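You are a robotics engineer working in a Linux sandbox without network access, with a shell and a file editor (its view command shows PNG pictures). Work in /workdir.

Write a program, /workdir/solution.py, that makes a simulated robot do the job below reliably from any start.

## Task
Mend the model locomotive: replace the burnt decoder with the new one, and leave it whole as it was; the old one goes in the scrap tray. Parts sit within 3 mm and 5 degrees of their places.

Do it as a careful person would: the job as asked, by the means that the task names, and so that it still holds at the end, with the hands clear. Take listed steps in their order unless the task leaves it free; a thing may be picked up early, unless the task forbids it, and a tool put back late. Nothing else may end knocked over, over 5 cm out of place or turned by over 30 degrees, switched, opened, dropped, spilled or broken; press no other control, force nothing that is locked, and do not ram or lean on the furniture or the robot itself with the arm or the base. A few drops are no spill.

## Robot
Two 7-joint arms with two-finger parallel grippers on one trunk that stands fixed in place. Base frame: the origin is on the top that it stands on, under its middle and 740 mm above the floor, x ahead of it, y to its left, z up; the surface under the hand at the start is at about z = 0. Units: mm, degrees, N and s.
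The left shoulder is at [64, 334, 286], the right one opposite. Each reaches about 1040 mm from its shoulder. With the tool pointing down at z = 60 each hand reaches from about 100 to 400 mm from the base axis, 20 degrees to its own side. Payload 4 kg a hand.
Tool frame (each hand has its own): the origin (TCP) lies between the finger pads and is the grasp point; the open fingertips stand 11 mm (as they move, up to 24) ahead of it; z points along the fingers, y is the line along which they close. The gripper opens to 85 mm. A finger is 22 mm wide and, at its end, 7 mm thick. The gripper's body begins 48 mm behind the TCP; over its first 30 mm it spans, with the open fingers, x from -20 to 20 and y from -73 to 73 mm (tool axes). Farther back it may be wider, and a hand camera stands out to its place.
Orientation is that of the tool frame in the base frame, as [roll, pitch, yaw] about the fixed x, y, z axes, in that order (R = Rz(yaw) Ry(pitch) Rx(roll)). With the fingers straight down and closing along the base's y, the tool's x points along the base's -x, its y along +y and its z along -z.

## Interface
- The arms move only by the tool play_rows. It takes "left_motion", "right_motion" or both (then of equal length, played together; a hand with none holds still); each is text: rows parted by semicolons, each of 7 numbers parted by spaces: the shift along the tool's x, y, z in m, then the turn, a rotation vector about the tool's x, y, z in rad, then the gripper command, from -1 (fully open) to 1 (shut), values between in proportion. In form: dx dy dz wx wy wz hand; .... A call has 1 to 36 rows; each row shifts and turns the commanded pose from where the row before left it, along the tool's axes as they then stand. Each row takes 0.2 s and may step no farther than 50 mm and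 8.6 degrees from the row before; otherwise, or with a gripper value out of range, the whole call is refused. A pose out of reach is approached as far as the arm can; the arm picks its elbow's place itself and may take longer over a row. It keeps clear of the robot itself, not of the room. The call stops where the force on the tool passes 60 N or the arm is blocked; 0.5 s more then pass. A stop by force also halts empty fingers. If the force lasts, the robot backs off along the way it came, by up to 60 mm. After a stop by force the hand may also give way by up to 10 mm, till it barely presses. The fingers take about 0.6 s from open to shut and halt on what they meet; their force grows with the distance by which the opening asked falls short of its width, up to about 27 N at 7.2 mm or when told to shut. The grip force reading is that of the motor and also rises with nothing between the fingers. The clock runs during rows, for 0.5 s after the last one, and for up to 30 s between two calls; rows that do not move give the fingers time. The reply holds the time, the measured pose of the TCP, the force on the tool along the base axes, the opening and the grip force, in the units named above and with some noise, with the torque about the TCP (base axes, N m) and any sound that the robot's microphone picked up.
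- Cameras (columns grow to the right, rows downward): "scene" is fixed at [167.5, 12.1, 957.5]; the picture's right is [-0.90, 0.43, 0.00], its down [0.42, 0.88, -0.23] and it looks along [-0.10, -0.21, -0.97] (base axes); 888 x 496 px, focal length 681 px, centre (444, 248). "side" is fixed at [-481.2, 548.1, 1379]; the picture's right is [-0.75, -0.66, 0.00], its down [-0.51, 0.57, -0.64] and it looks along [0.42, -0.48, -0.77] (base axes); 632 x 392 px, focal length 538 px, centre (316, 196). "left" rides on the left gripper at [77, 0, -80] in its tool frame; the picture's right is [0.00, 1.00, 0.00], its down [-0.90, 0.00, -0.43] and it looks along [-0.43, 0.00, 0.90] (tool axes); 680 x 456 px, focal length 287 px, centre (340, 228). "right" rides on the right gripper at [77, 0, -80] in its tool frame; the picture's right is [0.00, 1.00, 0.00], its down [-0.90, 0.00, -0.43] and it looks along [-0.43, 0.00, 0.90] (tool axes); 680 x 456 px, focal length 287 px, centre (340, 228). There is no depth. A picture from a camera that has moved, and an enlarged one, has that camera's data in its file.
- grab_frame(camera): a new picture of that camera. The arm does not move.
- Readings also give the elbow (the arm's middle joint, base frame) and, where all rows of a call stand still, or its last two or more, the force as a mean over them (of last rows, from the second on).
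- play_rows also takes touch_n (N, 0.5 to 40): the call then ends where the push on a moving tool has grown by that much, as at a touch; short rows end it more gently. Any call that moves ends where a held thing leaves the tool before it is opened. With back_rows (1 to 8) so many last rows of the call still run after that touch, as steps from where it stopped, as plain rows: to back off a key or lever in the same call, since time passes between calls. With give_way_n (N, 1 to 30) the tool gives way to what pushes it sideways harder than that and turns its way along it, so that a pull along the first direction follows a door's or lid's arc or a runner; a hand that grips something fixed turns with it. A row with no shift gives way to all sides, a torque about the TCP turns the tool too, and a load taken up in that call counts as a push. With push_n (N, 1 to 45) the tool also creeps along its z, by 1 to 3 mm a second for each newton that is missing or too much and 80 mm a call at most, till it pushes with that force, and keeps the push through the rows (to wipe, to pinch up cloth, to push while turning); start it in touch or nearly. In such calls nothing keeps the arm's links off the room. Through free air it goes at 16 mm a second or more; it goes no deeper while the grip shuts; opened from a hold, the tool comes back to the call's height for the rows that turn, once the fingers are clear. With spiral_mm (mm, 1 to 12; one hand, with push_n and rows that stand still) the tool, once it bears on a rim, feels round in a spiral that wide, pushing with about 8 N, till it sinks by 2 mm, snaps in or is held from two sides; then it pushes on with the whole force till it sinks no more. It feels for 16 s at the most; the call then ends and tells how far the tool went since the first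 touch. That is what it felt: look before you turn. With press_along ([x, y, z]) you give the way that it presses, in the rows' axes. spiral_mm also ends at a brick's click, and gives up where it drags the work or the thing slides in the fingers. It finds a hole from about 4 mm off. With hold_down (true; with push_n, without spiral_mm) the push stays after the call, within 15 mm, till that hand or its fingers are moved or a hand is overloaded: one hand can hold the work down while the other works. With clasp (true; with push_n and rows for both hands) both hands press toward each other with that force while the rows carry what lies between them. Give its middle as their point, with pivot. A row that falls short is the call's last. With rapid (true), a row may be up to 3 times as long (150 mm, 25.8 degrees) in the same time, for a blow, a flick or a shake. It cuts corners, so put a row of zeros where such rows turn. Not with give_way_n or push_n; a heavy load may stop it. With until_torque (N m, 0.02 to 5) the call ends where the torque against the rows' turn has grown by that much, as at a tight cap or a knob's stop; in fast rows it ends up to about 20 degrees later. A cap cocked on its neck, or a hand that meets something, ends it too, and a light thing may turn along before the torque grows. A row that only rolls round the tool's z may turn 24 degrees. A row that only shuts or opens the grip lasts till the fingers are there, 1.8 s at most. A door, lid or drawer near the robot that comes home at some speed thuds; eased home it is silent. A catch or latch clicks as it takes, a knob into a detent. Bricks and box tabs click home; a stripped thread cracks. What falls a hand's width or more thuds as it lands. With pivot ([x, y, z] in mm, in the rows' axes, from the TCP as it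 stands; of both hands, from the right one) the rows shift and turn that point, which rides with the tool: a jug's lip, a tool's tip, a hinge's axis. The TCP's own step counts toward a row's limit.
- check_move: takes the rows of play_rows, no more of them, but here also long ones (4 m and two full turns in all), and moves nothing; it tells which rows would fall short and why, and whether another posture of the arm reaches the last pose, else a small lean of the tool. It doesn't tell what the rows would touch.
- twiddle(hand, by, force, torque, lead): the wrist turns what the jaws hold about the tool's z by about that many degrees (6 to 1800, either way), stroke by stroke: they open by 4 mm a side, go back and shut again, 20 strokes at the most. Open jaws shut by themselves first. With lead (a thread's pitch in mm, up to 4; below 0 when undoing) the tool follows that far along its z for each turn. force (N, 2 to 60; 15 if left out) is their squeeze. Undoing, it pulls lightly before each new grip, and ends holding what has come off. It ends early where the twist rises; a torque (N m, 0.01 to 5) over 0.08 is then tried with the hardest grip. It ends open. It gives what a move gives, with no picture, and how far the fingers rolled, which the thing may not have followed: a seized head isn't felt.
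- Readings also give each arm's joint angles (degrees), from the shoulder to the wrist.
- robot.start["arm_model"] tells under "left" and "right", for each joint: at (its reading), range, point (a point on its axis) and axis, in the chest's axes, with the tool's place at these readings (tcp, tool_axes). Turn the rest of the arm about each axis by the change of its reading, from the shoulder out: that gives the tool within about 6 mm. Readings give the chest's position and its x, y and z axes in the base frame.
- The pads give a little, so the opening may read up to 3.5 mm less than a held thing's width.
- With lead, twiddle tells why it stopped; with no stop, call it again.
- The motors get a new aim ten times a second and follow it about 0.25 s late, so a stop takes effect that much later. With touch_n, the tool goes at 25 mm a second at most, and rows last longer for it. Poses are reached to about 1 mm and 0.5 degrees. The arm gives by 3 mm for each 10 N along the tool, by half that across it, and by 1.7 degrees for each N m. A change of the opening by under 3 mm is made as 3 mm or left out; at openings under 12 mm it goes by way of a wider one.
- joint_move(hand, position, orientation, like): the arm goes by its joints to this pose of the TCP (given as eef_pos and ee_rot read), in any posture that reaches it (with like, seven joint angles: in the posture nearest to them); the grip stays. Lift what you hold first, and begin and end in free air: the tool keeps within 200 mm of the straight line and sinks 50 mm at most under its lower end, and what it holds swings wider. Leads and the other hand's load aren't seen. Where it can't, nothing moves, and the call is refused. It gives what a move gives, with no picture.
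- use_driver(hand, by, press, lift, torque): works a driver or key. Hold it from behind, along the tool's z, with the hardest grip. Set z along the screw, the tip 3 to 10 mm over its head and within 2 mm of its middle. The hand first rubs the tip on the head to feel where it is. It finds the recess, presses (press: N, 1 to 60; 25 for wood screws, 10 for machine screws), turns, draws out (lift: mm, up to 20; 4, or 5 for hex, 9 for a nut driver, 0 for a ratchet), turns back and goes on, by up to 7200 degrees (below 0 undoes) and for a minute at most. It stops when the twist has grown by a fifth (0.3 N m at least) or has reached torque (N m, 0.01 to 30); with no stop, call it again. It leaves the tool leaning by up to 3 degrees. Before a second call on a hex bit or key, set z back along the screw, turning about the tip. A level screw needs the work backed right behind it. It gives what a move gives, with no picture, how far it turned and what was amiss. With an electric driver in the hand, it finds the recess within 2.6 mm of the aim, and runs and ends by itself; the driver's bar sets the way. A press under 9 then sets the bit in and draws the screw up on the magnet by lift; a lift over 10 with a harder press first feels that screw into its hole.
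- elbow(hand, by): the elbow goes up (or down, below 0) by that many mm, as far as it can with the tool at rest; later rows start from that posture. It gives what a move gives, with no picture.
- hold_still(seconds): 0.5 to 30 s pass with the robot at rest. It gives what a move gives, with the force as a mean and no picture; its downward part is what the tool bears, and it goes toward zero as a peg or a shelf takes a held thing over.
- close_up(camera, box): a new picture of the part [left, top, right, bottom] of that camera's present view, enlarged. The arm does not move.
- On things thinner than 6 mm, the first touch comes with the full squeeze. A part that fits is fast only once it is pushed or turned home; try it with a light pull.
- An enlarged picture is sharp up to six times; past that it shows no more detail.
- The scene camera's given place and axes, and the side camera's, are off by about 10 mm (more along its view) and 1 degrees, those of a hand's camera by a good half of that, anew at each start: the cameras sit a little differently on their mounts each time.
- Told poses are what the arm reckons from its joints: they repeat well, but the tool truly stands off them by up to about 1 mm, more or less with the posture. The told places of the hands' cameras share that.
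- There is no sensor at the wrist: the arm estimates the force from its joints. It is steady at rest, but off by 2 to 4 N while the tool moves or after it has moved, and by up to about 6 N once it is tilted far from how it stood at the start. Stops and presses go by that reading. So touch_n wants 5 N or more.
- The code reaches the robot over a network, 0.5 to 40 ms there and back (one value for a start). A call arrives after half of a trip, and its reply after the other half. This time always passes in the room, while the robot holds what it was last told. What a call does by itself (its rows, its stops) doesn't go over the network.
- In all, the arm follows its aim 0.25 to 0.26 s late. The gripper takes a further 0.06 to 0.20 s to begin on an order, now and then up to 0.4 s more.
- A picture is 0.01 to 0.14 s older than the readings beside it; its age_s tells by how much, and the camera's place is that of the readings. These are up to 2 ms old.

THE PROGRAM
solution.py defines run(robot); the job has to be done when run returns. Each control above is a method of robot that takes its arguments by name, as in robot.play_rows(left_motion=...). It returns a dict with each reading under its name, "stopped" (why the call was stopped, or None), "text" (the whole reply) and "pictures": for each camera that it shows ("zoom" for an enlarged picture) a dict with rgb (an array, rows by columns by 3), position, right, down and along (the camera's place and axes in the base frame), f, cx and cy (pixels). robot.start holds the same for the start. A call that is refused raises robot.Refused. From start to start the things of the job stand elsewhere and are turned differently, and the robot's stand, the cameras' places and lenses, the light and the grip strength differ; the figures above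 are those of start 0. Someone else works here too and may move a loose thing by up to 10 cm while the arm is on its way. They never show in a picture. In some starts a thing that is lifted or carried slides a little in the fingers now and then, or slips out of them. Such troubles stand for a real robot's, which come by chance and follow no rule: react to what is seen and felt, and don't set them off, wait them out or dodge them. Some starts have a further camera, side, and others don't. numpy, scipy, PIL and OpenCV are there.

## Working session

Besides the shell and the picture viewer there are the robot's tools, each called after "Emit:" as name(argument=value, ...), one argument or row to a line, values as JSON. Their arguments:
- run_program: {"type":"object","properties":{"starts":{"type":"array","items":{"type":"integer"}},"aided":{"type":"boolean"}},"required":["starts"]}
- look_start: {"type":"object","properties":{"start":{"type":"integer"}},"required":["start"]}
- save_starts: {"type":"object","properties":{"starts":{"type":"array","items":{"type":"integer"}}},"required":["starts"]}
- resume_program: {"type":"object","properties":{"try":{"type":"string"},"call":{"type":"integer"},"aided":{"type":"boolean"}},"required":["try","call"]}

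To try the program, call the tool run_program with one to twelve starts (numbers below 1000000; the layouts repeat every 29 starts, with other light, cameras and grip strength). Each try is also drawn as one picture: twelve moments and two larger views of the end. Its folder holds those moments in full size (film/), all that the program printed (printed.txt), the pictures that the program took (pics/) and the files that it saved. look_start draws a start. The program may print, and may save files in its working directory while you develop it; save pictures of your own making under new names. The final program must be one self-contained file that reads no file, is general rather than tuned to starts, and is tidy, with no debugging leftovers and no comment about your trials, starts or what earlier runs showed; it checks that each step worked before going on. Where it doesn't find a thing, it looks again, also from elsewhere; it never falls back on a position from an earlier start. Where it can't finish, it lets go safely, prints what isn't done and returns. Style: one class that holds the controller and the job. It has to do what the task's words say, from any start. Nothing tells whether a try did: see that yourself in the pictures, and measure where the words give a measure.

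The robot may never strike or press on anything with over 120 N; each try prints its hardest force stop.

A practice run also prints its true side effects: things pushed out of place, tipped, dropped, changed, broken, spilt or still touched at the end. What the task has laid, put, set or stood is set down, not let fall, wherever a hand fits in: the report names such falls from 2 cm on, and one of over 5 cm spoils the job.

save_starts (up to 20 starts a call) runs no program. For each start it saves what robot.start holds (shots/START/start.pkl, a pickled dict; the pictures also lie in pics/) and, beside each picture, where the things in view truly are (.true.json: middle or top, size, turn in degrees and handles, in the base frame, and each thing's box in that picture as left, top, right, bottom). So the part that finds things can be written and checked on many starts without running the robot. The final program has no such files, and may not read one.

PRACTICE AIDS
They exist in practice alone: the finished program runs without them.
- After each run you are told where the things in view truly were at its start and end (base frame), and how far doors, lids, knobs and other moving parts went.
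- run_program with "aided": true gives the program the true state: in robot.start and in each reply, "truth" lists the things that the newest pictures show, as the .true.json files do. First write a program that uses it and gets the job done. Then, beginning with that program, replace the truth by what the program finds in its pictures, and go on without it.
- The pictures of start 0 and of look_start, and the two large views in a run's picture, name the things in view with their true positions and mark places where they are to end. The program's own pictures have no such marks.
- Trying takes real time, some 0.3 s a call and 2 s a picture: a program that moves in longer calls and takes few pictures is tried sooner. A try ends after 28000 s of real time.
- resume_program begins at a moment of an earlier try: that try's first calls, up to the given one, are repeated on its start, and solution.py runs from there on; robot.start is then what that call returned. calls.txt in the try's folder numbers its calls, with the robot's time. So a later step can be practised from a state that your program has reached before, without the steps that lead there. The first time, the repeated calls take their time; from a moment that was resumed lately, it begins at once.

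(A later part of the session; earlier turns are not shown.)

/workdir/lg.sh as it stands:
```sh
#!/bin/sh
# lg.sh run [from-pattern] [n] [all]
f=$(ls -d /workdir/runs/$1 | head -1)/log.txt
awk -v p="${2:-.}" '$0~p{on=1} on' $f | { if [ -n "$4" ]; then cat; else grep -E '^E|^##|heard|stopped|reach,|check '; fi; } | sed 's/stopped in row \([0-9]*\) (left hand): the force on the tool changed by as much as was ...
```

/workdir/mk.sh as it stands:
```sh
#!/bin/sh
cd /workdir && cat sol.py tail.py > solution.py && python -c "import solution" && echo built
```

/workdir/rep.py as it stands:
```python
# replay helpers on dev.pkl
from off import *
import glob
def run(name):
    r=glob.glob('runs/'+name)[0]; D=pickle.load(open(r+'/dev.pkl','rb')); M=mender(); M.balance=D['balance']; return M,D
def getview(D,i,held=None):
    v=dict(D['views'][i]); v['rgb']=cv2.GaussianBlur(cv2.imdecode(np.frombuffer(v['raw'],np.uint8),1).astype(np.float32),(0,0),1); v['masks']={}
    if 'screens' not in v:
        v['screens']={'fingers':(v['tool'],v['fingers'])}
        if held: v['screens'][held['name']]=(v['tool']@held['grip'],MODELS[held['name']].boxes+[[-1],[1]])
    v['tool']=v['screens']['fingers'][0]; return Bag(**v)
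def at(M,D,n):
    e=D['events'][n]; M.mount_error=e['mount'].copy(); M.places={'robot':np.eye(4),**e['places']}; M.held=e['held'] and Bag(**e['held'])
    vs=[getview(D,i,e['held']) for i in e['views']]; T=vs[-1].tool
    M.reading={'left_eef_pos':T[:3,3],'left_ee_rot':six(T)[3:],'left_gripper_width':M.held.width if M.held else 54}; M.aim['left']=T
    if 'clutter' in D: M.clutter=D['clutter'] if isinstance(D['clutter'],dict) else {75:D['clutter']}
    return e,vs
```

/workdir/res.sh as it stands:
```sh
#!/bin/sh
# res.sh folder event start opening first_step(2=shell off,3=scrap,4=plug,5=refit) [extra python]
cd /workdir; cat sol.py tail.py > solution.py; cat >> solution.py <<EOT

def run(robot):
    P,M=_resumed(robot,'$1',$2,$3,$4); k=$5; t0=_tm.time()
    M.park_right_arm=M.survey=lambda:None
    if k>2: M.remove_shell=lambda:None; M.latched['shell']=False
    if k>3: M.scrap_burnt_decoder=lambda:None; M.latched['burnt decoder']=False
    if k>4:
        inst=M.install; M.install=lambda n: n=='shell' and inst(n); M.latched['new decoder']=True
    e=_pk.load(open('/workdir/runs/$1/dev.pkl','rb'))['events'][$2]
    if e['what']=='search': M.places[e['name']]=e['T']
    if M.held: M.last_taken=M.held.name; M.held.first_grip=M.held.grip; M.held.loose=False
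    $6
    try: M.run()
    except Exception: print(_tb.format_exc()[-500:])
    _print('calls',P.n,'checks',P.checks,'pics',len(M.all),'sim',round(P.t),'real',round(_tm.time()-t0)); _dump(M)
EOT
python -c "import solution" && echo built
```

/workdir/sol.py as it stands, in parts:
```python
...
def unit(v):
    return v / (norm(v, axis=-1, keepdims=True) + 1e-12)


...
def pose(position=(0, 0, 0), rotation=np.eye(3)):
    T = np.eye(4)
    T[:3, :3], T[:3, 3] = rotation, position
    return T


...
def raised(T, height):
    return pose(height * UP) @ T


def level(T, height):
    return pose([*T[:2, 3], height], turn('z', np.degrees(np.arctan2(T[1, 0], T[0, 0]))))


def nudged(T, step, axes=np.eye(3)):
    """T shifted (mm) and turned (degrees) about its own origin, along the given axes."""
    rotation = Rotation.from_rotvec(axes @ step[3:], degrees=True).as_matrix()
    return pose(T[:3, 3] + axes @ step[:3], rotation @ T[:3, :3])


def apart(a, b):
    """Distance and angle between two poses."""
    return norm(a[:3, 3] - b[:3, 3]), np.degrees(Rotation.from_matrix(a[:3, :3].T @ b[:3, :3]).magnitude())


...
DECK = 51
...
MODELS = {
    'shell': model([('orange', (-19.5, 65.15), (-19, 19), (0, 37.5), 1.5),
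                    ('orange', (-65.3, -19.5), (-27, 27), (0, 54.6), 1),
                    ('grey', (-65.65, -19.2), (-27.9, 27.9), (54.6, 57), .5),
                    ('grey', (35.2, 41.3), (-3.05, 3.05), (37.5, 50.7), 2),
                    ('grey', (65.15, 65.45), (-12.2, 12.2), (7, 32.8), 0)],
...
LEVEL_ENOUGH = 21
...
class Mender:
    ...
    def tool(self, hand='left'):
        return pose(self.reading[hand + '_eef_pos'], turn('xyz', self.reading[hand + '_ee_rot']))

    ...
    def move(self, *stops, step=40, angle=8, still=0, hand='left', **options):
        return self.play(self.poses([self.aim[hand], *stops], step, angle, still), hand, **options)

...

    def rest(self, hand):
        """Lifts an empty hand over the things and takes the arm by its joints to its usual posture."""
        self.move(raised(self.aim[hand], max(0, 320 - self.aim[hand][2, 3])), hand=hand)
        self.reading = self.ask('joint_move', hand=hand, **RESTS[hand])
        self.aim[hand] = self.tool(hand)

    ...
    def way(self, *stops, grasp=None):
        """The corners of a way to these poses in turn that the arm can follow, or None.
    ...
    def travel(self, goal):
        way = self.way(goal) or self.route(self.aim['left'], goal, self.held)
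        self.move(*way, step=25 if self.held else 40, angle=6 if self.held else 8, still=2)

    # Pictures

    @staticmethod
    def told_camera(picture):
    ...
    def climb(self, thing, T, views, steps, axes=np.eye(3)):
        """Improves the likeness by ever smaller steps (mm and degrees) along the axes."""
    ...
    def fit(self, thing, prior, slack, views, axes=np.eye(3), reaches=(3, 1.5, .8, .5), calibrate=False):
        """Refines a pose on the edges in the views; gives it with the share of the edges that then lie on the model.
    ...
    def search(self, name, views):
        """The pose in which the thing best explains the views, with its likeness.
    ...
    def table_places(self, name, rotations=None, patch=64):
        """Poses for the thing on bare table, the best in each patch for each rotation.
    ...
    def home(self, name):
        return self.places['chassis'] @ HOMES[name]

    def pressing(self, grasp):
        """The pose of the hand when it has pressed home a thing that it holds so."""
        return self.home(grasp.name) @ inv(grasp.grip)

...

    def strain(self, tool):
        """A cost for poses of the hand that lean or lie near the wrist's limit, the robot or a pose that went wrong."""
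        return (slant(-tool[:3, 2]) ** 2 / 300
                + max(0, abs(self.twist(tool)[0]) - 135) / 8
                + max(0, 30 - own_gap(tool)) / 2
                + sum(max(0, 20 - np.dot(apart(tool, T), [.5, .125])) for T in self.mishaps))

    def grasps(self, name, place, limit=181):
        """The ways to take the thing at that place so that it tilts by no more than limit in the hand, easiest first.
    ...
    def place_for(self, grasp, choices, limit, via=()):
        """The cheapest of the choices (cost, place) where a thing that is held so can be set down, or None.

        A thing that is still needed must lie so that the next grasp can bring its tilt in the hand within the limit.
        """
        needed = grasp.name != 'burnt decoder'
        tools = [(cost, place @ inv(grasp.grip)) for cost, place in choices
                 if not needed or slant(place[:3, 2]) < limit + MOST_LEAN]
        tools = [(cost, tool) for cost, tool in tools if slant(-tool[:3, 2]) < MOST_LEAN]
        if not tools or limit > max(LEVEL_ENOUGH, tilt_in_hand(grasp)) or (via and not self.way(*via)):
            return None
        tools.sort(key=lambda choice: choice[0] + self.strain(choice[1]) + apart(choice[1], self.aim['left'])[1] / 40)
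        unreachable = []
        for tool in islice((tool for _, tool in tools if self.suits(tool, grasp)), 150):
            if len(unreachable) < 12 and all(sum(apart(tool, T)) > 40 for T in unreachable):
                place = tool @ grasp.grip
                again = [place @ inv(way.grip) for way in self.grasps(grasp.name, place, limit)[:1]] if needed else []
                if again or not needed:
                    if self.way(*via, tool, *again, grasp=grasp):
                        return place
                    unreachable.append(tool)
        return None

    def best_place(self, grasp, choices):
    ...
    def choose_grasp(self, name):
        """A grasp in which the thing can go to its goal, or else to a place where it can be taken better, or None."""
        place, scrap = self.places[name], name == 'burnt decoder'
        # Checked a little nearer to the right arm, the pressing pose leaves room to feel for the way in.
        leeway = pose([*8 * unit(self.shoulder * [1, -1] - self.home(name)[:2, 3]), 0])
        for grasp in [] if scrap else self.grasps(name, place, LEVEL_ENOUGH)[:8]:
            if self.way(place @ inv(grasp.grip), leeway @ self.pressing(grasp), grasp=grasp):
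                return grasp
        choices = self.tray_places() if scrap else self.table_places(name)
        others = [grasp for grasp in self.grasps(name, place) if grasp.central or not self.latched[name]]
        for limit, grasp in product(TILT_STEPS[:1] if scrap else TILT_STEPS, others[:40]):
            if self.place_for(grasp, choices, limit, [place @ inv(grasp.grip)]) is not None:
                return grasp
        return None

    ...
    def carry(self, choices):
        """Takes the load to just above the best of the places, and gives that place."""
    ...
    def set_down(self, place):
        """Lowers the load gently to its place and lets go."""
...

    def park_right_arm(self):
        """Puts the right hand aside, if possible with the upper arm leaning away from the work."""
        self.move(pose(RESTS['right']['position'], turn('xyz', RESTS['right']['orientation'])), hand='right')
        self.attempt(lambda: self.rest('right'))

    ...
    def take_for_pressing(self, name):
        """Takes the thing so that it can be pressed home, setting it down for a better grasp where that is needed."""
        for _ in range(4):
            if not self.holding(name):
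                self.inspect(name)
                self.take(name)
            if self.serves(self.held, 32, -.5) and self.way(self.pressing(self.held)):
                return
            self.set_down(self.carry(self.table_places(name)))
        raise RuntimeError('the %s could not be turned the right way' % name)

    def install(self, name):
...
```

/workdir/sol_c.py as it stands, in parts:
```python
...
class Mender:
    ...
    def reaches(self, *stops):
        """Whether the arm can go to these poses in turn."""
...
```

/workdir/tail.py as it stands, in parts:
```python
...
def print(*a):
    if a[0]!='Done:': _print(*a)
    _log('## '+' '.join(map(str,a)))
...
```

```bash
cd /workdir && python - <<'E'
s=open('sol.py').read()
def rep(old,new):
    global s
    assert s.count(old)==1,(s.count(old),old)
    s=s.replace(old,new)
rep('''    def rest(self, hand):
        """Lifts an empty hand over the things and takes the arm by its joints to its usual posture."""
        self.move(raised(self.aim[hand], max(0, 320 - self.aim[hand][2, 3])), hand=hand)
''','''    def rise(self, hand):
        """Takes an empty hand straight up, over the tallest things."""
        self.move(raised(self.aim[hand], max(0, 320 - self.aim[hand][2, 3])), hand=hand)

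    def rest(self, hand):
        """Takes the arm by its joints to its usual posture."""
        self.rise(hand)
''')
rep('''        self.move(*way, step=25 if self.held else 40, angle=6 if self.held else 8, still=2)
''','''        self.move(*way, step=25 if self.held else 40, angle=6 if self.held else 8, still=2)
        if apart(self.tool(), goal)[0] > 3:
            self.aim['left'] = self.tool()
            self.move(goal, still=1)
''')
rep('''    def strain(self, tool):
''','''    def reaches(self, *stops, via=(), grasp=None):
        """Whether the hand gets to these poses with some room to spare toward the right arm."""
        nearer = [pose([*8 * unit(self.shoulder * [1, -1] - T[:2, 3]), 0]) @ T for T in stops]
        return self.way(*via, *nearer, grasp=grasp) is not None

    def strain(self, tool):
''')
rep('''            if len(unreachable) < 12 and all(sum(apart(tool, T)) > 40 for T in unreachable):
                place = tool @ grasp.grip
                again = [place @ inv(way.grip) for way in self.grasps(grasp.name, place, limit)[:1]] if needed else []
                if again or not needed:
                    if self.way(*via, tool, *again, grasp=grasp):
                        return place
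                    unreachable.append(tool)
        return None
''','''            if len(unreachable) >= 12 or any(sum(apart(tool, T)) < 40 for T in unreachable):
                continue
            place = tool @ grasp.grip
            if not needed:
                if self.way(*via, tool, grasp=grasp):
                    return place
                unreachable.append(tool)
            for onward in self.grasps(grasp.name, place, limit)[:1] if needed else []:
                if (self.reaches(tool, place @ inv(onward.grip), via=via, grasp=grasp)
                        and (limit > LEVEL_ENOUGH or self.reaches(self.pressing(onward)))):
                    return place
                unreachable.append(tool)
        return None
''')
rep('''        # Checked a little nearer to the right arm, the pressing pose leaves room to feel for the way in.
        leeway = pose([*8 * unit(self.shoulder * [1, -1] - self.home(name)[:2, 3]), 0])
        for grasp in [] if scrap else self.grasps(name, place, LEVEL_ENOUGH)[:8]:
            if self.way(place @ inv(grasp.grip), leeway @ self.pressing(grasp), grasp=grasp):
''','''        for grasp in [] if scrap else self.grasps(name, place, LEVEL_ENOUGH)[:8]:
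            if self.reaches(self.pressing(grasp), via=[place @ inv(grasp.grip)], grasp=grasp):
''')
rep('''    def park_right_arm(self):
        """Puts the right hand aside, if possible with the upper arm leaning away from the work."""
''','''    def park_right_arm(self):
        """Raises the left hand and puts the right one aside, if possible with its upper arm leaning away."""
        self.rise('left')
''')
rep('''                return
            self.set_down(self.carry(self.table_places(name)))
''','''                return
            # It must not go back to where it lay.
            self.mishaps.append(raised(self.aim['left'], -30))
            self.set_down(self.carry(self.table_places(name)))
''')
open('sol.py','w').write(s)
E
grep -n "def place_for" -A32 sol.py; cat t41.py | head -50
```

```text
954:    def place_for(self, grasp, choices, limit, via=()):
955-        """The cheapest of the choices (cost, place) where a thing that is held so can be set down, or None.
956-
957-        A thing that is still needed must lie so that the next grasp can bring its tilt in the hand within the limit.
958-        """
959-        needed = grasp.name != 'burnt decoder'
960-        tools = [(cost, place @ inv(grasp.grip)) for cost, place in choices
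961-                 if not needed or slant(place[:3, 2]) < limit + MOST_LEAN]
962-        tools = [(cost, tool) for cost, tool in tools if slant(-tool[:3, 2]) < MOST_LEAN]
963-        if not tools or limit > max(LEVEL_ENOUGH, tilt_in_hand(grasp)) or (via and not self.way(*via)):
964-            return None
965-        tools.sort(key=lambda choice: choice[0] + self.strain(choice[1]) + apart(choice[1], self.aim['left'])[1] / 40)
966-        unreachable = []
967-        for tool in islice((tool for _, tool in tools if self.suits(tool, grasp)), 150):
968-            if len(unreachable) >= 12 or any(sum(apart(tool, T)) < 40 for T in unreachable):
969-                continue
970-            place = tool @ grasp.grip
971-            if not needed:
972-                if self.way(*via, tool, grasp=grasp):
973-                    return place
974-                unreachable.append(tool)
975-            for onward in self.grasps(grasp.name, place, limit)[:1] if needed else []:
976-                if (self.reaches(tool, place @ inv(onward.grip), via=via, grasp=grasp)
977-                        and (limit > LEVEL_ENOUGH or self.reaches(self.pressing(onward)))):
978-                    return place
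979-                unreachable.append(tool)
980-        return None
981-
982-    def best_place(self, grasp, choices):
983-        """The place that gets a thing that is held so furthest toward its goal, or None."""
984-        places = (self.place_for(grasp, choices, limit) for limit in TILT_STEPS)
985-        return next((place for place in places if place is not None), None)
986-
from rep import *
import warnings,sys; warnings.simplefilter('ignore')
from multiprocessing import Pool
def case(a):
    r,n,name,x,y,rest,yaw=a
    M,D=run(r); e,vs=at(M,D,n); M.overviews=[getview(D,i) for i in (0,1,2)]; M.held=None
    M.way=lambda *a,**k:True; M.latched={k:False for k in M.latched}
    P=resting(MODELS[name],turn('z',yaw)@MODELS[name].rests[rest],(x,y),0); M.places[name]=P
    if M.distance(apply(P,MODELS[name].points).clip([-1e3,-1e3,5]),{name}).min()<1: return None
    out='%s (%d,%d) rest%d yaw%d:'%(r[4:],x,y,rest,yaw); t=time.process_time()
    for i in range(6):
        g=M.choose_grasp(name)
        if g is None:
            try: tool,shift=M.choose_drag(name)
            except RuntimeError: out+=' STUCK'; break
            M.places[name]=pose(shift)@M.places[name]; out+=' drag'; continue
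        out+=' g%d/%d'%(g.width,round(tilt_in_hand(g)))
        if M.serves(g): out+=' OK'; break
        p=M.best_place(g,M.table_places(name)); M.places[name]=p; out+='>%d'%round(slant(p[:3,2]))
    return out+' cpu%d'%(time.process_time()-t)
if __name__=='__main__':
    rng=np.random.default_rng(int(sys.argv[1])); cases=[]
    for r in sys.argv[4:]:
        D=pickle.load(open('runs/'+r+'/dev.pkl','rb')); n=[i for i,e in enumerate(D['events']) if e['name']=='new decoder' and e['what']=='search' and 'shell' in e['places'] and e['places']['shell'][2,3]<20][0]
        name=sys.argv[2]
        for k in range(int(sys.argv[3])):
            cases.append((r,n,name,rng.uniform(60,300),rng.uniform(-300,40),rng.choice([3,4,5,5,6,7] if name!='shell' else [1,2,3,4]),rng.uniform(0,360)))
    with Pool(2) as p:
        for o in p.imap_unordered(case,cases):
            if o: print(o,flush=True)
```

```bash
cd /workdir && python - <<'E'
s=open('sol.py').read()
def rep(old,new):
    global s
    assert s.count(old)==1,(s.count(old),old)
    s=s.replace(old,new)
rep('''            if not needed:
                if self.way(*via, tool, grasp=grasp):
                    return place
                unreachable.append(tool)
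            for onward in self.grasps(grasp.name, place, limit)[:1] if needed else []:
                if (self.reaches(tool, place @ inv(onward.grip), via=via, grasp=grasp)
                        and (limit > LEVEL_ENOUGH or self.reaches(self.pressing(onward)))):
                    return place
                unreachable.append(tool)
''','''            if needed:
                onward = self.grasps(grasp.name, place, limit)
                if not onward:
                    continue
                reached = (self.reaches(tool, place @ inv(onward[0].grip), via=via, grasp=grasp)
                           and (limit > LEVEL_ENOUGH or self.reaches(self.pressing(onward[0]))))
            else:
                reached = self.way(*via, tool, grasp=grasp)
            if reached:
                return place
            unreachable.append(tool)
''')
open('sol.py','w').write(s)
E
./res.sh 055_start239 36 239 54 5
```

```text
built
```

Emit:
resume_program(
  try="055_start239",
  call=196,
  aided=true,
)

```text
start 239: the program ran to its end; ended at 460 s after 101 calls; force stops 0; side effects: none; picture: runs/060_start239/film.png
truly, at the start (base frame, mm): new decoder middle [179.0, 19.0, 10.0], turned -151.0 degrees; locomotive shell middle [180.0, -220.0, 79.0], turned -90.0 degrees; scrap top [66.0, -117.0, 4.0], turned -175.0 degrees; locomotive leaflet middle [331.0, -276.0, 133.0], turned -90.0 degrees
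truly, at the end (base frame, mm): new decoder middle [179.0, -239.0, 64.0], turned -90.0 degrees; locomotive shell middle [179.0, -219.0, 79.0], turned -90.0 degrees; burnt decoder middle [67.0, -116.0, 14.0], turned -86.0 degrees; scrap top [66.0, -117.0, 4.0], turned -175.0 degrees; locomotive chassis middle [179.0, -220.0, 46.0], turned -90.0 degrees; locomotive leaflet middle [331.0, -276.0, 133.0], turned -90.0 degrees; antistatic pad middle [160.0, -55.0, 6.0], turned -90.0 degrees; scrap tray middle [66.0, -117.0, 11.0], turned -175.0 degrees; blue plug middle [179.0, 80.0, 7.0], turned -90.0 degrees
calls 101 checks 38 pics 16 sim 460 real 255
```

```bash
cd /workdir && ./lg.sh '060_start239' '.' 45 | cut -c1-150; ./mk.sh
```

```text
## Done: parking the right arm
## Done: finding the things
## Done: taking the shell off
## Done: putting the burnt in the scrap tray
## Done: plugging the new in
E0 search shell [49.2 -212.2 -0.0 -0.2 -0.4 -179.3] v[0, 1] like 0.77 cpu 10 tr[49, -212, 29] y-179.0 t0
 10   check row 7, 11, 12, 13 (row 7: the arm would meet the other arm; short by 6.0 mm and 0.0 degrees ALT
 11   check row 7, 11, 12, 13 (row 7: the arm would meet the other arm; short by 6.0 mm and 0.0 degrees ALT
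   ... 8 checks
## pick shell w38 tool [-3 -213 35 180 10 -179]
E1 track shell [49.3 -212.4 0.2 -0.0 0.1 -179.3] v[2] share 0.80 tr[49, -212, 29] y-179.0 t0
E2 track shell [48.7 -212.3 0.1 -0.1 1.2 -179.2] v[3] share 0.83 tr[49, -212, 29] y-179.0 t0
E3 grip shell [50.3 -211.4 32.0 0.0 3.3 -179.6] v[4] in hand [-47.3 0.6 41.7 -0.0 8.0 0.1] tr[49, -212, 59] y-180.0 t0
 36   check row 6, 7 (row 6: the arm would meet the other arm; short by 92.0 mm and 0.0 degrees ALT
 37   check row 6, 7 (row 6: the arm would meet the other arm; short by 92.0 mm and 0.0 degrees ALT
E4 grip shell [31.6 -204.7 35.5 0.0 0.3 149.7] v[5] in hand [-47.3 0.6 41.7 -0.0 8.0 0.1] tr[31, -205, 62] y150.0 t3
E5 search shell [32.3 -204.6 0.6 -0.2 0.0 149.8] v[6, 7] like 0.71 cpu 11 tr[32, -205, 29] y150.0 t0
## pick shell w38 tool [30 -203 27 180 0 150]
E6 track shell [31.7 -204.6 0.3 -0.0 -0.0 149.8] v[8] share 0.97 tr[32, -205, 29] y150.0 t0
E7 track shell [31.9 -204.7 -0.0 0.2 0.1 149.9] v[9] share 0.99 tr[32, -205, 29] y150.0 t0
E8 grip shell [31.9 -204.3 30.1 0.2 0.1 149.8] v[10] in hand [-3.0 0.7 26.1 -0.1 -0.5 -0.1] tr[32, -204, 59] y150.0 t0
E9 board chassis [180.0 -219.3 49.0 0.1 0.2 -89.9] v[11] share 0.96 tr[179, -219, 46] y-90.0 t0
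E10 grip shell [182.1 -146.3 106.2 -0.0 -1.7 -90.1] v[12] in hand [-3.4 -0.3 28.1 -0.0 1.3 -0.1] tr[182, -145, 134] y-90.0 t2
E11 grip shell [179.7 -219.1 77.1 -0.3 0.3 -89.7] v[13] in hand [-3.4 -0.3 28.1 -0.0 1.3 -0.1] tr[179, -219, 105] y-90.0 t0
 86   t438 p13 [179.6 -223.1 80.9] [-180.0 1.7 -89.9] F[0.8 0.3 2] w38.1 T6 TOUCH row 13
 87   t442 p14 [179.7 -223.4 79.5] [-180.0 1.5 -89.9] F[-0.2 5.9 21] w38.1 T30 heard: snap
E12 search shell [180.6 -219.6 51.3 0.3 -0.1 -89.9] v[14, 15] like 0.90 cpu 2 tr[179, -219, 79] y-90.0 t0
## Done: putting the shell back on
built
```

Emit:
run_program(
  starts=[240,241,242,243,244,245,268,237],
  aided=true,
)

```text
start 240: the program ran to its end; ended at 330 s after 221 calls; force stops 0; side effects: none; picture: runs/061_start240/film.png
truly, at the start (base frame, mm): new decoder middle [245.0, -342.0, 10.0], turned -95.0 degrees; locomotive shell middle [180.0, -220.0, 79.0], turned -90.0 degrees; scrap top [72.0, -115.0, 4.0], turned 13.0 degrees; locomotive leaflet middle [418.0, -267.0, 133.0], turned -86.0 degrees; wiring chart middle [469.0, 295.0, 145.0], turned -90.0 degrees
truly, at the end (base frame, mm): new decoder middle [180.0, -241.0, 64.0], turned -89.0 degrees; locomotive shell middle [180.0, -221.0, 79.0], turned -90.0 degrees; burnt decoder middle [73.0, -115.0, 14.0], turned -77.0 degrees; scrap top [72.0, -115.0, 4.0], turned 13.0 degrees; locomotive chassis middle [180.0, -221.0, 46.0], turned -89.0 degrees; antistatic pad middle [160.0, -55.0, 6.0], turned -90.0 degrees; scrap tray middle [72.0, -115.0, 11.0], turned 13.0 degrees; locomotive leaflet middle [418.0, -267.0, 133.0], turned -86.0 degrees; blue plug middle [179.0, 80.0, 7.0], turned -90.0 degrees
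Setback: the shell does not show clearly enough to calibrate the camera
calls 221 checks 67 pics 47 sim 330 real 599 cpu 109

start 241: the program ran to its end; ended at 301 s after 191 calls; force stops 0; side effects: none; picture: runs/061_start241/film.png
truly, at the start (base frame, mm): new decoder middle [255.0, -52.0, 10.0], turned -145.0 degrees; locomotive shell middle [180.0, -219.0, 79.0], turned -90.0 degrees; scrap top [64.0, -124.0, 4.0], turned 175.0 degrees; locomotive leaflet middle [405.0, -237.0, 133.0], turned -94.0 degrees; locomotive chassis middle [180.0, -220.0, 46.0], turned -90.0 degrees; wiring chart middle [469.0, 295.0, 145.0], turned -90.0 degrees
truly, at the end (base frame, mm): new decoder middle [180.0, -238.0, 64.0], turned -90.0 degrees; locomotive shell middle [180.0, -218.0, 79.0], turned -91.0 degrees; burnt decoder middle [65.0, -125.0, 14.0], turned -95.0 degrees; scrap top [64.0, -124.0, 4.0], turned 175.0 degrees; locomotive chassis middle [180.0, -219.0, 46.0], turned -90.0 degrees; locomotive leaflet middle [405.0, -237.0, 133.0], turned -94.0 degrees; antistatic pad middle [160.0, -55.0, 6.0], turned -90.0 degrees; scrap tray middle [64.0, -124.0, 11.0], turned 175.0 degrees; blue plug middle [178.0, 80.0, 7.0], turned -90.0 degrees
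calls 191 checks 58 pics 41 sim 301 real 574 cpu 104

start 242: the program ran to its end; ended at 354 s after 231 calls; force stops 0; side effects: none; picture: runs/061_start242/film.png
truly, at the start (base frame, mm): new decoder middle [47.0, -76.0, 10.0], turned -96.0 degrees; locomotive shell middle [180.0, -219.0, 79.0], turned -90.0 degrees; scrap top [90.0, -154.0, 4.0], turned -171.0 degrees; locomotive leaflet middle [373.0, -280.0, 133.0], turned -88.0 degrees; locomotive chassis middle [180.0, -220.0, 46.0], turned -90.0 degrees; antistatic pad middle [160.0, -55.0, 6.0], turned -90.0 degrees; blue plug middle [178.0, 80.0, 7.0], turned -90.0 degrees
truly, at the end (base frame, mm): new decoder middle [180.0, -241.0, 64.0], turned -91.0 degrees; locomotive shell middle [180.0, -221.0, 79.0], turned -90.0 degrees; burnt decoder middle [92.0, -154.0, 14.0], turned -52.0 degrees; scrap top [90.0, -154.0, 4.0], turned -171.0 degrees; locomotive chassis middle [180.0, -221.0, 46.0], turned -91.0 degrees; locomotive leaflet middle [373.0, -280.0, 133.0], turned -88.0 degrees; scrap tray middle [90.0, -154.0, 11.0], turned -171.0 degrees; antistatic pad middle [160.0, -55.0, 6.0], turned -90.0 degrees; blue plug middle [178.0, 80.0, 7.0], turned -90.0 degrees
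Setback: stopped in row 4 (left hand): the held thing left the tool; the commanded pose is now the measured one
calls 231 checks 70 pics 51 sim 354 real 688 cpu 133

start 243: the program ran to its end; ended at 328 s after 208 calls; force stops 0; side effects: none; picture: runs/061_start243/film.png
truly, at the start (base frame, mm): new decoder middle [229.0, -81.0, 10.0], turned -14.0 degrees; locomotive shell middle [180.0, -220.0, 79.0], turned -90.0 degrees; scrap top [87.0, -166.0, 4.0], turned -66.0 degrees; locomotive leaflet middle [408.0, -266.0, 133.0], turned -83.0 degrees; locomotive chassis middle [180.0, -220.0, 46.0], turned -90.0 degrees; wiring chart middle [469.0, 295.0, 145.0], turned -90.0 degrees
truly, at the end (base frame, mm): new decoder middle [180.0, -240.0, 64.0], turned -90.0 degrees; locomotive shell middle [180.0, -219.0, 79.0], turned -90.0 degrees; burnt decoder middle [90.0, -167.0, 14.0], turned 24.0 degrees; scrap top [87.0, -166.0, 4.0], turned -66.0 degrees; locomotive chassis middle [180.0, -219.0, 46.0], turned -90.0 degrees; scrap tray middle [87.0, -166.0, 11.0], turned -66.0 degrees; antistatic pad middle [160.0, -55.0, 6.0], turned -90.0 degrees; locomotive leaflet middle [408.0, -266.0, 133.0], turned -83.0 degrees; blue plug middle [179.0, 80.0, 7.0], turned -90.0 degrees
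calls 208 checks 64 pics 45 sim 328 real 641 cpu 122

start 244: the program ran to its end; ended at 338 s after 199 calls; force stops 0; side effects: none; picture: runs/061_start244/film.png
truly, at the start (base frame, mm): new decoder middle [202.0, -92.0, 10.0], turned -51.0 degrees; locomotive shell middle [180.0, -220.0, 79.0], turned -90.0 degrees; scrap top [70.0, -130.0, 4.0], turned -120.0 degrees; locomotive leaflet middle [359.0, -312.0, 133.0], turned -89.0 degrees; locomotive chassis middle [180.0, -220.0, 46.0], turned -90.0 degrees
truly, at the end (base frame, mm): new decoder middle [180.0, -241.0, 64.0], turned -89.0 degrees; locomotive shell middle [180.0, -220.0, 79.0], turned -89.0 degrees; burnt decoder middle [71.0, -129.0, 14.0], turned -90.0 degrees; scrap top [70.0, -130.0, 4.0], turned -120.0 degrees; locomotive chassis middle [180.0, -220.0, 46.0], turned -89.0 degrees; locomotive leaflet middle [359.0, -312.0, 133.0], turned -89.0 degrees; antistatic pad middle [160.0, -55.0, 6.0], turned -90.0 degrees; scrap tray middle [70.0, -130.0, 11.0], turned -120.0 degrees; blue plug middle [179.0, 80.0, 7.0], turned -90.0 degrees
calls 199 checks 58 pics 41 sim 338 real 660 cpu 136

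start 245: the program ran to its end; ended at 337 s after 221 calls; force stops 0; side effects: none; picture: runs/061_start245/film.png
truly, at the start (base frame, mm): new decoder middle [254.0, -288.0, 10.0], turned 112.0 degrees; locomotive shell middle [180.0, -220.0, 79.0], turned -90.0 degrees; scrap top [75.0, -128.0, 4.0], turned -82.0 degrees; locomotive leaflet middle [414.0, -275.0, 133.0], turned -93.0 degrees; locomotive chassis middle [180.0, -220.0, 46.0], turned -90.0 degrees; antistatic pad middle [160.0, -55.0, 6.0], turned -90.0 degrees; blue plug middle [179.0, 80.0, 7.0], turned -90.0 degrees
truly, at the end (base frame, mm): new decoder middle [180.0, -241.0, 64.0], turned -90.0 degrees; locomotive shell middle [180.0, -220.0, 79.0], turned -90.0 degrees; burnt decoder middle [76.0, -128.0, 14.0], turned -82.0 degrees; scrap top [75.0, -128.0, 4.0], turned -82.0 degrees; locomotive chassis middle [180.0, -221.0, 46.0], turned -90.0 degrees; antistatic pad middle [160.0, -55.0, 6.0], turned -90.0 degrees; scrap tray middle [75.0, -128.0, 11.0], turned -82.0 degrees; locomotive leaflet middle [414.0, -275.0, 133.0], turned -93.0 degrees; blue plug middle [179.0, 80.0, 7.0], turned -90.0 degrees
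Setback: the shell is not where it was
calls 221 checks 68 pics 46 sim 337 real 645 cpu 124

start 268: the program ran to its end; ended at 399 s after 236 calls; force stops 0; side effects: none; picture: runs/061_start268/film.png
truly, at the start (base frame, mm): new decoder middle [179.0, 19.0, 10.0], turned -151.0 degrees; locomotive shell middle [180.0, -219.0, 79.0], turned -90.0 degrees; scrap top [66.0, -117.0, 4.0], turned -175.0 degrees; locomotive leaflet middle [331.0, -276.0, 133.0], turned -90.0 degrees; wiring chart middle [469.0, 295.0, 145.0], turned -90.0 degrees
truly, at the end (base frame, mm): new decoder middle [180.0, -241.0, 64.0], turned -90.0 degrees; locomotive shell middle [180.0, -220.0, 79.0], turned -90.0 degrees; burnt decoder middle [68.0, -118.0, 14.0], turned -84.0 degrees; scrap top [66.0, -117.0, 4.0], turned -175.0 degrees; locomotive chassis middle [180.0, -220.0, 46.0], turned -90.0 degrees; locomotive leaflet middle [331.0, -276.0, 133.0], turned -90.0 degrees; antistatic pad middle [160.0, -55.0, 6.0], turned -90.0 degrees; scrap tray middle [66.0, -117.0, 11.0], turned -175.0 degrees; blue plug middle [179.0, 80.0, 7.0], turned -91.0 degrees
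calls 236 checks 71 pics 48 sim 399 real 734 cpu 147

start 237: the program ran to its end; ended at 319 s after 203 calls; force stops 0; side effects: none; picture: runs/061_start237/film.png
truly, at the start (base frame, mm): new decoder middle [228.0, -9.0, 10.0], turned 64.0 degrees; locomotive shell middle [180.0, -220.0, 79.0], turned -90.0 degrees; scrap top [63.0, -155.0, 4.0], turned -120.0 degrees; locomotive leaflet middle [387.0, -288.0, 133.0], turned -95.0 degrees; locomotive chassis middle [180.0, -220.0, 46.0], turned -90.0 degrees; antistatic pad middle [160.0, -55.0, 6.0], turned -90.0 degrees; blue plug middle [179.0, 80.0, 7.0], turned -90.0 degrees; wiring chart middle [469.0, 295.0, 145.0], turned -90.0 degrees; blue plug middle [179.0, 138.0, 7.0], turned -90.0 degrees
truly, at the end (base frame, mm): new decoder middle [180.0, -240.0, 64.0], turned -90.0 degrees; locomotive shell middle [180.0, -220.0, 79.0], turned -90.0 degrees; burnt decoder middle [64.0, -155.0, 14.0], turned -120.0 degrees; scrap top [63.0, -155.0, 4.0], turned -120.0 degrees; locomotive chassis middle [180.0, -220.0, 46.0], turned -90.0 degrees; antistatic pad middle [160.0, -55.0, 6.0], turned -90.0 degrees; scrap tray middle [63.0, -155.0, 11.0], turned -120.0 degrees; locomotive leaflet middle [387.0, -288.0, 133.0], turned -95.0 degrees; blue plug middle [179.0, 80.0, 7.0], turned -90.0 degrees
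calls 203 checks 58 pics 42 sim 319 real 605 cpu 105
```

```bash
cd /workdir && ./lg.sh '061_start240' '.' 16 | cut -c1-170; ./lg.sh '061_start242' 'Done: finding' 80 | grep -B3 -A5 Setback | cut -c1-150;  ./lg.sh '061_start245' 'Done: finding' 80 | grep -B3 -A3 Setback | cut -c1-150; cat ov.py | head -30
```

```text
## Done: parking the right arm
E0 flat leaflet [322.0 -284.0 0.0 0.0 26.8 5] v[0, 1, 2] True tr[418, -267, 133] y-86.0 t0
E1 search shell [172.4 -239.8 12.4 6.4 -0.8 -91.3] v[0, 1, 2] like 0.64 cpu 6 tr[180, -220, 79] y-90.0 t0
E2 cal shell [177.4 -228.7 51.0 0.1 0.0 -90.3] v[0, 1, 2, 3, 4, 5] share 0.44 mount [0.39 -0.35 -2.85 -0.08 -0.81 0.53] tr[180, -220, 79] y-90.0 t0
E3 cal shell [177.3 -229.4 51.0 -0.0 0.0 -90] v[0, 1, 2, 3, 4, 5] share 0.41 mount [0.52 -1.73 -3.11 -0.40 -0.63 0.22] tr[180, -220, 79] y-90.0 t0
## Setback: the shell does not show clearly enough to calibrate the camera
E4 flat leaflet [318.0 -286.0 0.0 0.0 26.8 5] v[6, 7, 8] True tr[418, -267, 133] y-86.0 t0
E5 search shell [176.7 -230.4 50.4 -0.7 -0.9 -90.4] v[6, 7, 8] like 0.72 cpu 7 tr[180, -220, 79] y-90.0 t0
E6 cal shell [179.2 -219.8 51.0 0.0 0.2 -90] v[6, 7, 8, 9, 10, 11] share 0.86 mount [-9.66 0.08 -3.02 0.11 -0.58 0.26] tr[180, -220, 79] y-90.0 t0
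E7 cal shell [179.2 -219.9 51.0 0.0 0.1 -90] v[6, 7, 8, 9, 10, 11] share 0.86 mount [-9.79 0.07 -2.99 0.12 -0.54 0.23] tr[180, -220, 79] y-90.0 t0
E8 flat leaflet [322.0 -276.0 0.0 0.0 26.8 5] v[6, 7, 8] True tr[418, -267, 133] y-86.0 t0
E9 flat pad [160.0 -56.0 0.0 0.0 0.0 88] v[6, 7, 8] True tr[160, -55, 6] y-90.0 t0
E10 flat tray [72.5 -115.9 0.0 0.0 0.0 13] v[6, 7, 8] True tr[72, -115, 11] y13.0 t0
E11 search new [242.8 -341.7 11.4 -35.1 -3.0 -101.4] v[6, 7, 8] like 0.77 cpu 20 tr[245, -342, 10] y-95.0 t0
## Done: finding the things
E12 search shell [179.3 -219.9 51.5 -0.1 0.2 -90] v[12, 13] like 0.91 cpu 2 tr[180, -220, 79] y-90.0 t0
E34 track shell [143.4 27.7 0.0 0.1 -0.1 0] v[36] share 0.98 tr[144, 28, 29] y0.0 t0
E35 grip shell [142.6 26.6 29.6 0.3 -0.1 -0.2] v[37] in hand [-3.3 1.0 26.6 0.2 -0.0 0.1] tr[143, 27, 58] y0.0 t0
173   t265 p23 [146.8 27.8 138.7] [179.9 -0.2 -0.1] F[-0.4 0.7 2] w0.0  head pan, tilt: [-23.7, 67.3] | stopped in row 4 (left hand): the held thing l
## Setback: stopped in row 4 (left hand): the held thing left the tool
E36 search shell [146.4 26.2 -1.2 -0.7 -0.1 -5.3] v[38, 39, 40] like 0.84 cpu 15 tr[146, 27, 29] y-5.0 t0
E37 search shell [146.1 26.6 0.1 0.4 -0.1 -5.4] v[41, 42] like 0.93 cpu 6 tr[146, 27, 29] y-5.0 t0
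## pick shell w38 tool [149 26 26 -180 -0 -5]
E38 track shell [146.1 26.1 0.3 -0.0 -0.1 -5.3] v[43] share 0.93 tr[146, 27, 29] y-5.0 t0
E39 track shell [146.2 26.2 0.0 -0.1 0.0 -5.4] v[44] share 1.00 tr[146, 27, 29] y-5.0 t0
E30 search shell [142.8 27.9 -0.1 0.6 0.1 0] v[31, 32] like 0.91 cpu 5 tr[144, 28, 29] y0.0 t0
## pick shell w38 tool [146 28 26 -179 0 0]
E31 track shell [142.9 27.9 -0.1 0.6 0.1 0] v[33] share 0.00 tr[191, 10, 29] y0.0 t0
## Setback: the shell is not where it was
E32 search shell [189.9 9.1 0.3 0.4 0.0 -0.5] v[34, 35] like 0.88 cpu 6 tr[191, 10, 29] y0.0 t0
E33 search shell [190.1 9.2 0.3 0.4 -0.0 -0.4] v[36, 37] like 0.91 cpu 5 tr[191, 10, 29] y0.0 t0
## pick shell w38 tool [193 9 27 -180 -0 -0]
# ov.py run cols ev ev ... (events; vN = raw view N)
import cv2,numpy as np,sys,pickle,glob
r=glob.glob('runs/'+sys.argv[1])[0]; D=pickle.load(open(r+'/dev.pkl','rb')); cols=int(sys.argv[2]); a=[]
for e in sys.argv[3:]:
    if e[0]=='v':
        im=cv2.imdecode(np.frombuffer(D['views'][int(e[1:])]['raw'],np.uint8),1)[:,:,::-1]; im=cv2.resize(im,(680,456),interpolation=cv2.INTER_AREA); cv2.putText(im,e,(5,20),0,.6,(0,255,255),2); a.append(im)
    elif e[0]=='f':
        im=cv2.imread(sorted(glob.glob(r+'/film/*'))[int(e[1:])]); a.append(cv2.resize(im,(680,456),interpolation=cv2.INTER_AREA))
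    else: a+=[cv2.imdecode(np.frombuffer(b,np.uint8),1) for k,b in D['ov'].items() if int(k.split('_')[0])==int(e)]
while len(a)%cols: a.append(a[0]*0)
im=np.vstack([np.hstack(a[i:i+cols]) for i in range(0,len(a),cols)]); k=min(1,1500/im.shape[1])
cv2.imwrite('v/t.png',cv2.resize(im,None,fx=k,fy=k,interpolation=cv2.INTER_AREA))
```

```bash
cd /workdir && cat rep.py; nproc; grep -h "cal shell" runs/0[3-6]*/log.txt | awk 'NR%2==0' | sed 's/.*share \([0-9.]*\) mount \[\(.*\)\].*/\1 \2/' | sed 's/\].*//' | python -c "
import sys,numpy as np
A=np.array([[float(x) for x in l.split()[:7]] for l in sys.stdin]); print(len(A),'share min',np.sort(A[:,0])[:6],'std',A[:,1:].std(0).round(2),'max',abs(A[:,1:]).max(0))"
```

```text
# replay helpers on dev.pkl
from off import *
import glob
def run(name):
    r=glob.glob('runs/'+name)[0]; D=pickle.load(open(r+'/dev.pkl','rb')); M=mender(); M.balance=D['balance']; return M,D
def getview(D,i,held=None):
    v=dict(D['views'][i]); v['rgb']=cv2.GaussianBlur(cv2.imdecode(np.frombuffer(v['raw'],np.uint8),1).astype(np.float32),(0,0),1); v['masks']={}
    if 'screens' not in v:
        v['screens']={'fingers':(v['tool'],v['fingers'])}
        if held: v['screens'][held['name']]=(v['tool']@held['grip'],MODELS[held['name']].boxes+[[-1],[1]])
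    v['tool']=v['screens']['fingers'][0]; return Bag(**v)
def at(M,D,n):
    e=D['events'][n]; M.mount_error=e['mount'].copy(); M.places={'robot':np.eye(4),**e['places']}; M.held=e['held'] and Bag(**e['held'])
    vs=[getview(D,i,e['held']) for i in e['views']]; T=vs[-1].tool
    M.reading={'left_eef_pos':T[:3,3],'left_ee_rot':six(T)[3:],'left_gripper_width':M.held.width if M.held else 54}; M.aim['left']=T
    if 'clutter' in D: M.clutter=D['clutter'] if isinstance(D['clutter'],dict) else {75:D['clutter']}
    return e,vs
2
89 share min [0.41 0.8  0.81 0.81 0.82 0.82] std [3.61 3.29 6.59 0.37 0.34 0.32] max [10.32  9.52 19.75  0.89  0.85  0.87]
```

```bash
cd /workdir && cat > t51.py <<'E'
from rep import *
import warnings,sys; warnings.simplefilter('ignore')
from multiprocessing import Pool
S=MODELS['shell']
def old(M,place,views,guess=(0,0,0),reclimb=False):
    M.mount_error=np.r_[guess,0,0,0.]
    if reclimb: place=M.climb(S,place,views,[8,8,0,0,0,4])
    for reaches in ((12,8,5,3),(3,1.5,.8,.5)):
        place,share=M.fit(S,level(place,DECK),[10,10,.3,.2,.2,3],views,reaches=reaches,calibrate=True)
    return place,share
def case(a):
    r,err=a
    M,D=run(r); n=[i for i,e in enumerate(D['events']) if e['what']=='cal'][-1]; e,vs=at(M,D,n)
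    true=e['T']
    for v in vs: v.told=v.told@nudged(np.eye(4),e['mount'])@inv(nudged(np.eye(4),err))
    M.mount_error=np.zeros(6); M.latched={'shell':True}; M.places={k:v for k,v in M.places.items() if k in('robot','leaflet')}
    p,l=M.search('shell',vs[:3])
    p=M.climb(S,level(p,DECK),vs[:3],[8,8,0,0,0,4]); out='%s err %s like %.2f off %.0f:'%(r,np.round(err[:3]),l,apart(p,true)[0])
    t=time.process_time()
    for g in ((0,0,0),(7,0,0),(-7,0,0),(0,7,0),(0,-7,0),(0,0,12),(0,0,-12)):
        q,s=old(M,p,vs,g,any(g)); out+=' %.2f/%.1f'%(s,apart(q,true)[0])
        if s>.7: break
    return out+' cpu%.0f'%(time.process_time()-t)
if __name__=='__main__':
    rng=np.random.default_rng(int(sys.argv[1])); rs=[d[5:] for d in sorted(glob.glob('runs/061*')+glob.glob('runs/055*')+glob.glob('runs/054*'))]
    cases=[(r,rng.normal(size=6)*np.array([3.5,3.5,6.6,.35,.35,.35])*2.2) for r in rs for k in range(2)]
    with Pool(2) as p:
        for o in p.imap_unordered(case,cases): print(o,flush=True)
E
timeout 560 python t51.py 1 > t51.txt; awk '{n=gsub(/\//,"/"); if(n>1) print; else c++} END{print c,"first time"}' t51.txt; awk '{print $(NF-1)}' t51.txt | sort | tr '\n' ' '
```

```text
054_start225 err [3. 6. 5.] like 0.70 off 17: 0.45/10.9 0.85/0.0 cpu2
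054_start227 err [-21. -15.  -3.] like 0.64 off 23: 0.36/23.0 0.42/25.9 0.47/20.0 0.44/29.0 0.42/25.9 0.39/25.5 0.43/10.7 cpu8
054_start227 err [16. -9. -5.] like 0.65 off 30: 0.34/22.6 0.35/22.5 0.33/22.6 0.33/26.4 0.34/22.5 0.34/22.6 0.34/22.5 cpu9
054_start228 err [ -4. -13.   2.] like 0.77 off 16: 0.48/19.7 0.48/19.5 0.38/12.8 0.48/19.6 0.84/0.0 cpu6
054_start229 err [5. 7. 5.] like 0.73 off 16: 0.46/11.6 0.87/0.0 cpu2
055_start234 err [ 12. -12. -36.] like 0.60 off 29: 0.33/21.2 0.24/14.4 0.31/29.3 0.30/31.4 0.33/21.1 0.22/15.6 0.33/21.2 cpu7
061_start237 err [  7. -21.   1.] like 0.70 off 15: 0.32/21.2 0.32/21.2 0.31/21.9 0.32/23.4 0.60/3.3 0.32/21.2 0.43/20.5 cpu8
061_start240 err [ -5.  -0. -18.] like 0.67 off 16: 0.43/10.4 0.32/20.7 0.46/12.8 0.45/19.8 0.86/0.0 cpu6
061_start245 err [ -5.   3. -36.] like 0.51 off 22: 0.32/14.9 0.26/14.6 0.38/13.5 0.24/14.0 0.88/0.1 cpu5
39 first time
0.33/21.2 0.34/22.5 0.43/10.7 0.43/20.5 0.80/0.0 0.80/0.0 0.82/0.0 0.82/0.0 0.82/0.0 0.82/0.0 0.82/0.0 0.82/0.0 0.83/0.0 0.83/0.0 0.84/0.0 0.84/0.0 0.84/0.0 0.84/0.0 0.84/0.0 0.85/0.0 0.85/0.0 0.85/0.0 0.85/0.0 0.85/0.0 0.85/0.0 0.85/0.0 0.85/0.0 0.86/0.0 0.86/0.0 0.86/0.0 0.86/0.0 0.86/0.0 0.86/0.0 0.86/0.0 0.86/0.0 0.86/0.0 0.87/0.0 0.87/0.0 0.87/0.0 0.87/0.0 0.87/0.0 0.87/0.0 0.87/0.0 0.88/0.0 0.88/0.0 0.88/0.0 0.88/0.0 0.88/0.1 
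```

```bash
cd /workdir && python - <<'E'
s=open('t51.py').read()
i=s.index("    for g in ((0,0,0)"); j=s.index("    return out+")
s=s[:i]+'''    M.mount_error=np.zeros(6); q=p
    for _ in range(int(sys.argv[2])):
        seen=[M.climb(S,q,[v],[10,10,10,0,0,4])[:3,3]-q[:3,3] for v in vs[3:]]
        x=np.linalg.lstsq(np.vstack([np.c_[np.eye(3)[:,:2],-v.told[:3,:3]] for v in vs[3:]]),np.ravel(seen),rcond=None)[0]
        q=pose([*x[:2],0])@q; M.mount_error[:3]+=x[2:]
        out+=' init %.0f,%.0f'%(apart(q,true)[0],norm(M.mount_error[:3]-err[:3]))
    q,s=old(M,q,vs,M.mount_error[:3]); out+=' %.2f/%.1f'%(s,apart(q,true)[0])
'''+s[j:]
open('t52.py','w').write(s)
E
timeout 570 python t52.py 1 1 > t52.txt; awk '{split($(NF-1),a,"/"); if(a[1]<.75||a[2]>.5) print; else c++} END{print c,"good"}' t52.txt; grep -o "init [0-9,]*" t52.txt | cut -c6- | tr '\n' ' '; awk '{print $NF}' t52.txt | sort | uniq -c
```

```text
48 good
3,7 1,8 2,3 0,1 5,6 1,5 1,5 2,1 4,12 2,9 3,9 2,3 3,3 1,6 1,3 1,4 1,3 1,15 0,1 2,6 12,22 3,6 2,3 1,3 0,2 1,4 2,6 1,7 1,1 2,6 1,6 3,9 5,8 3,12 2,6 2,3 1,2 2,5 1,3 3,12 2,7 2,4 1,4 1,6 1,4 2,9 6,10 0,1      48 cpu1
```

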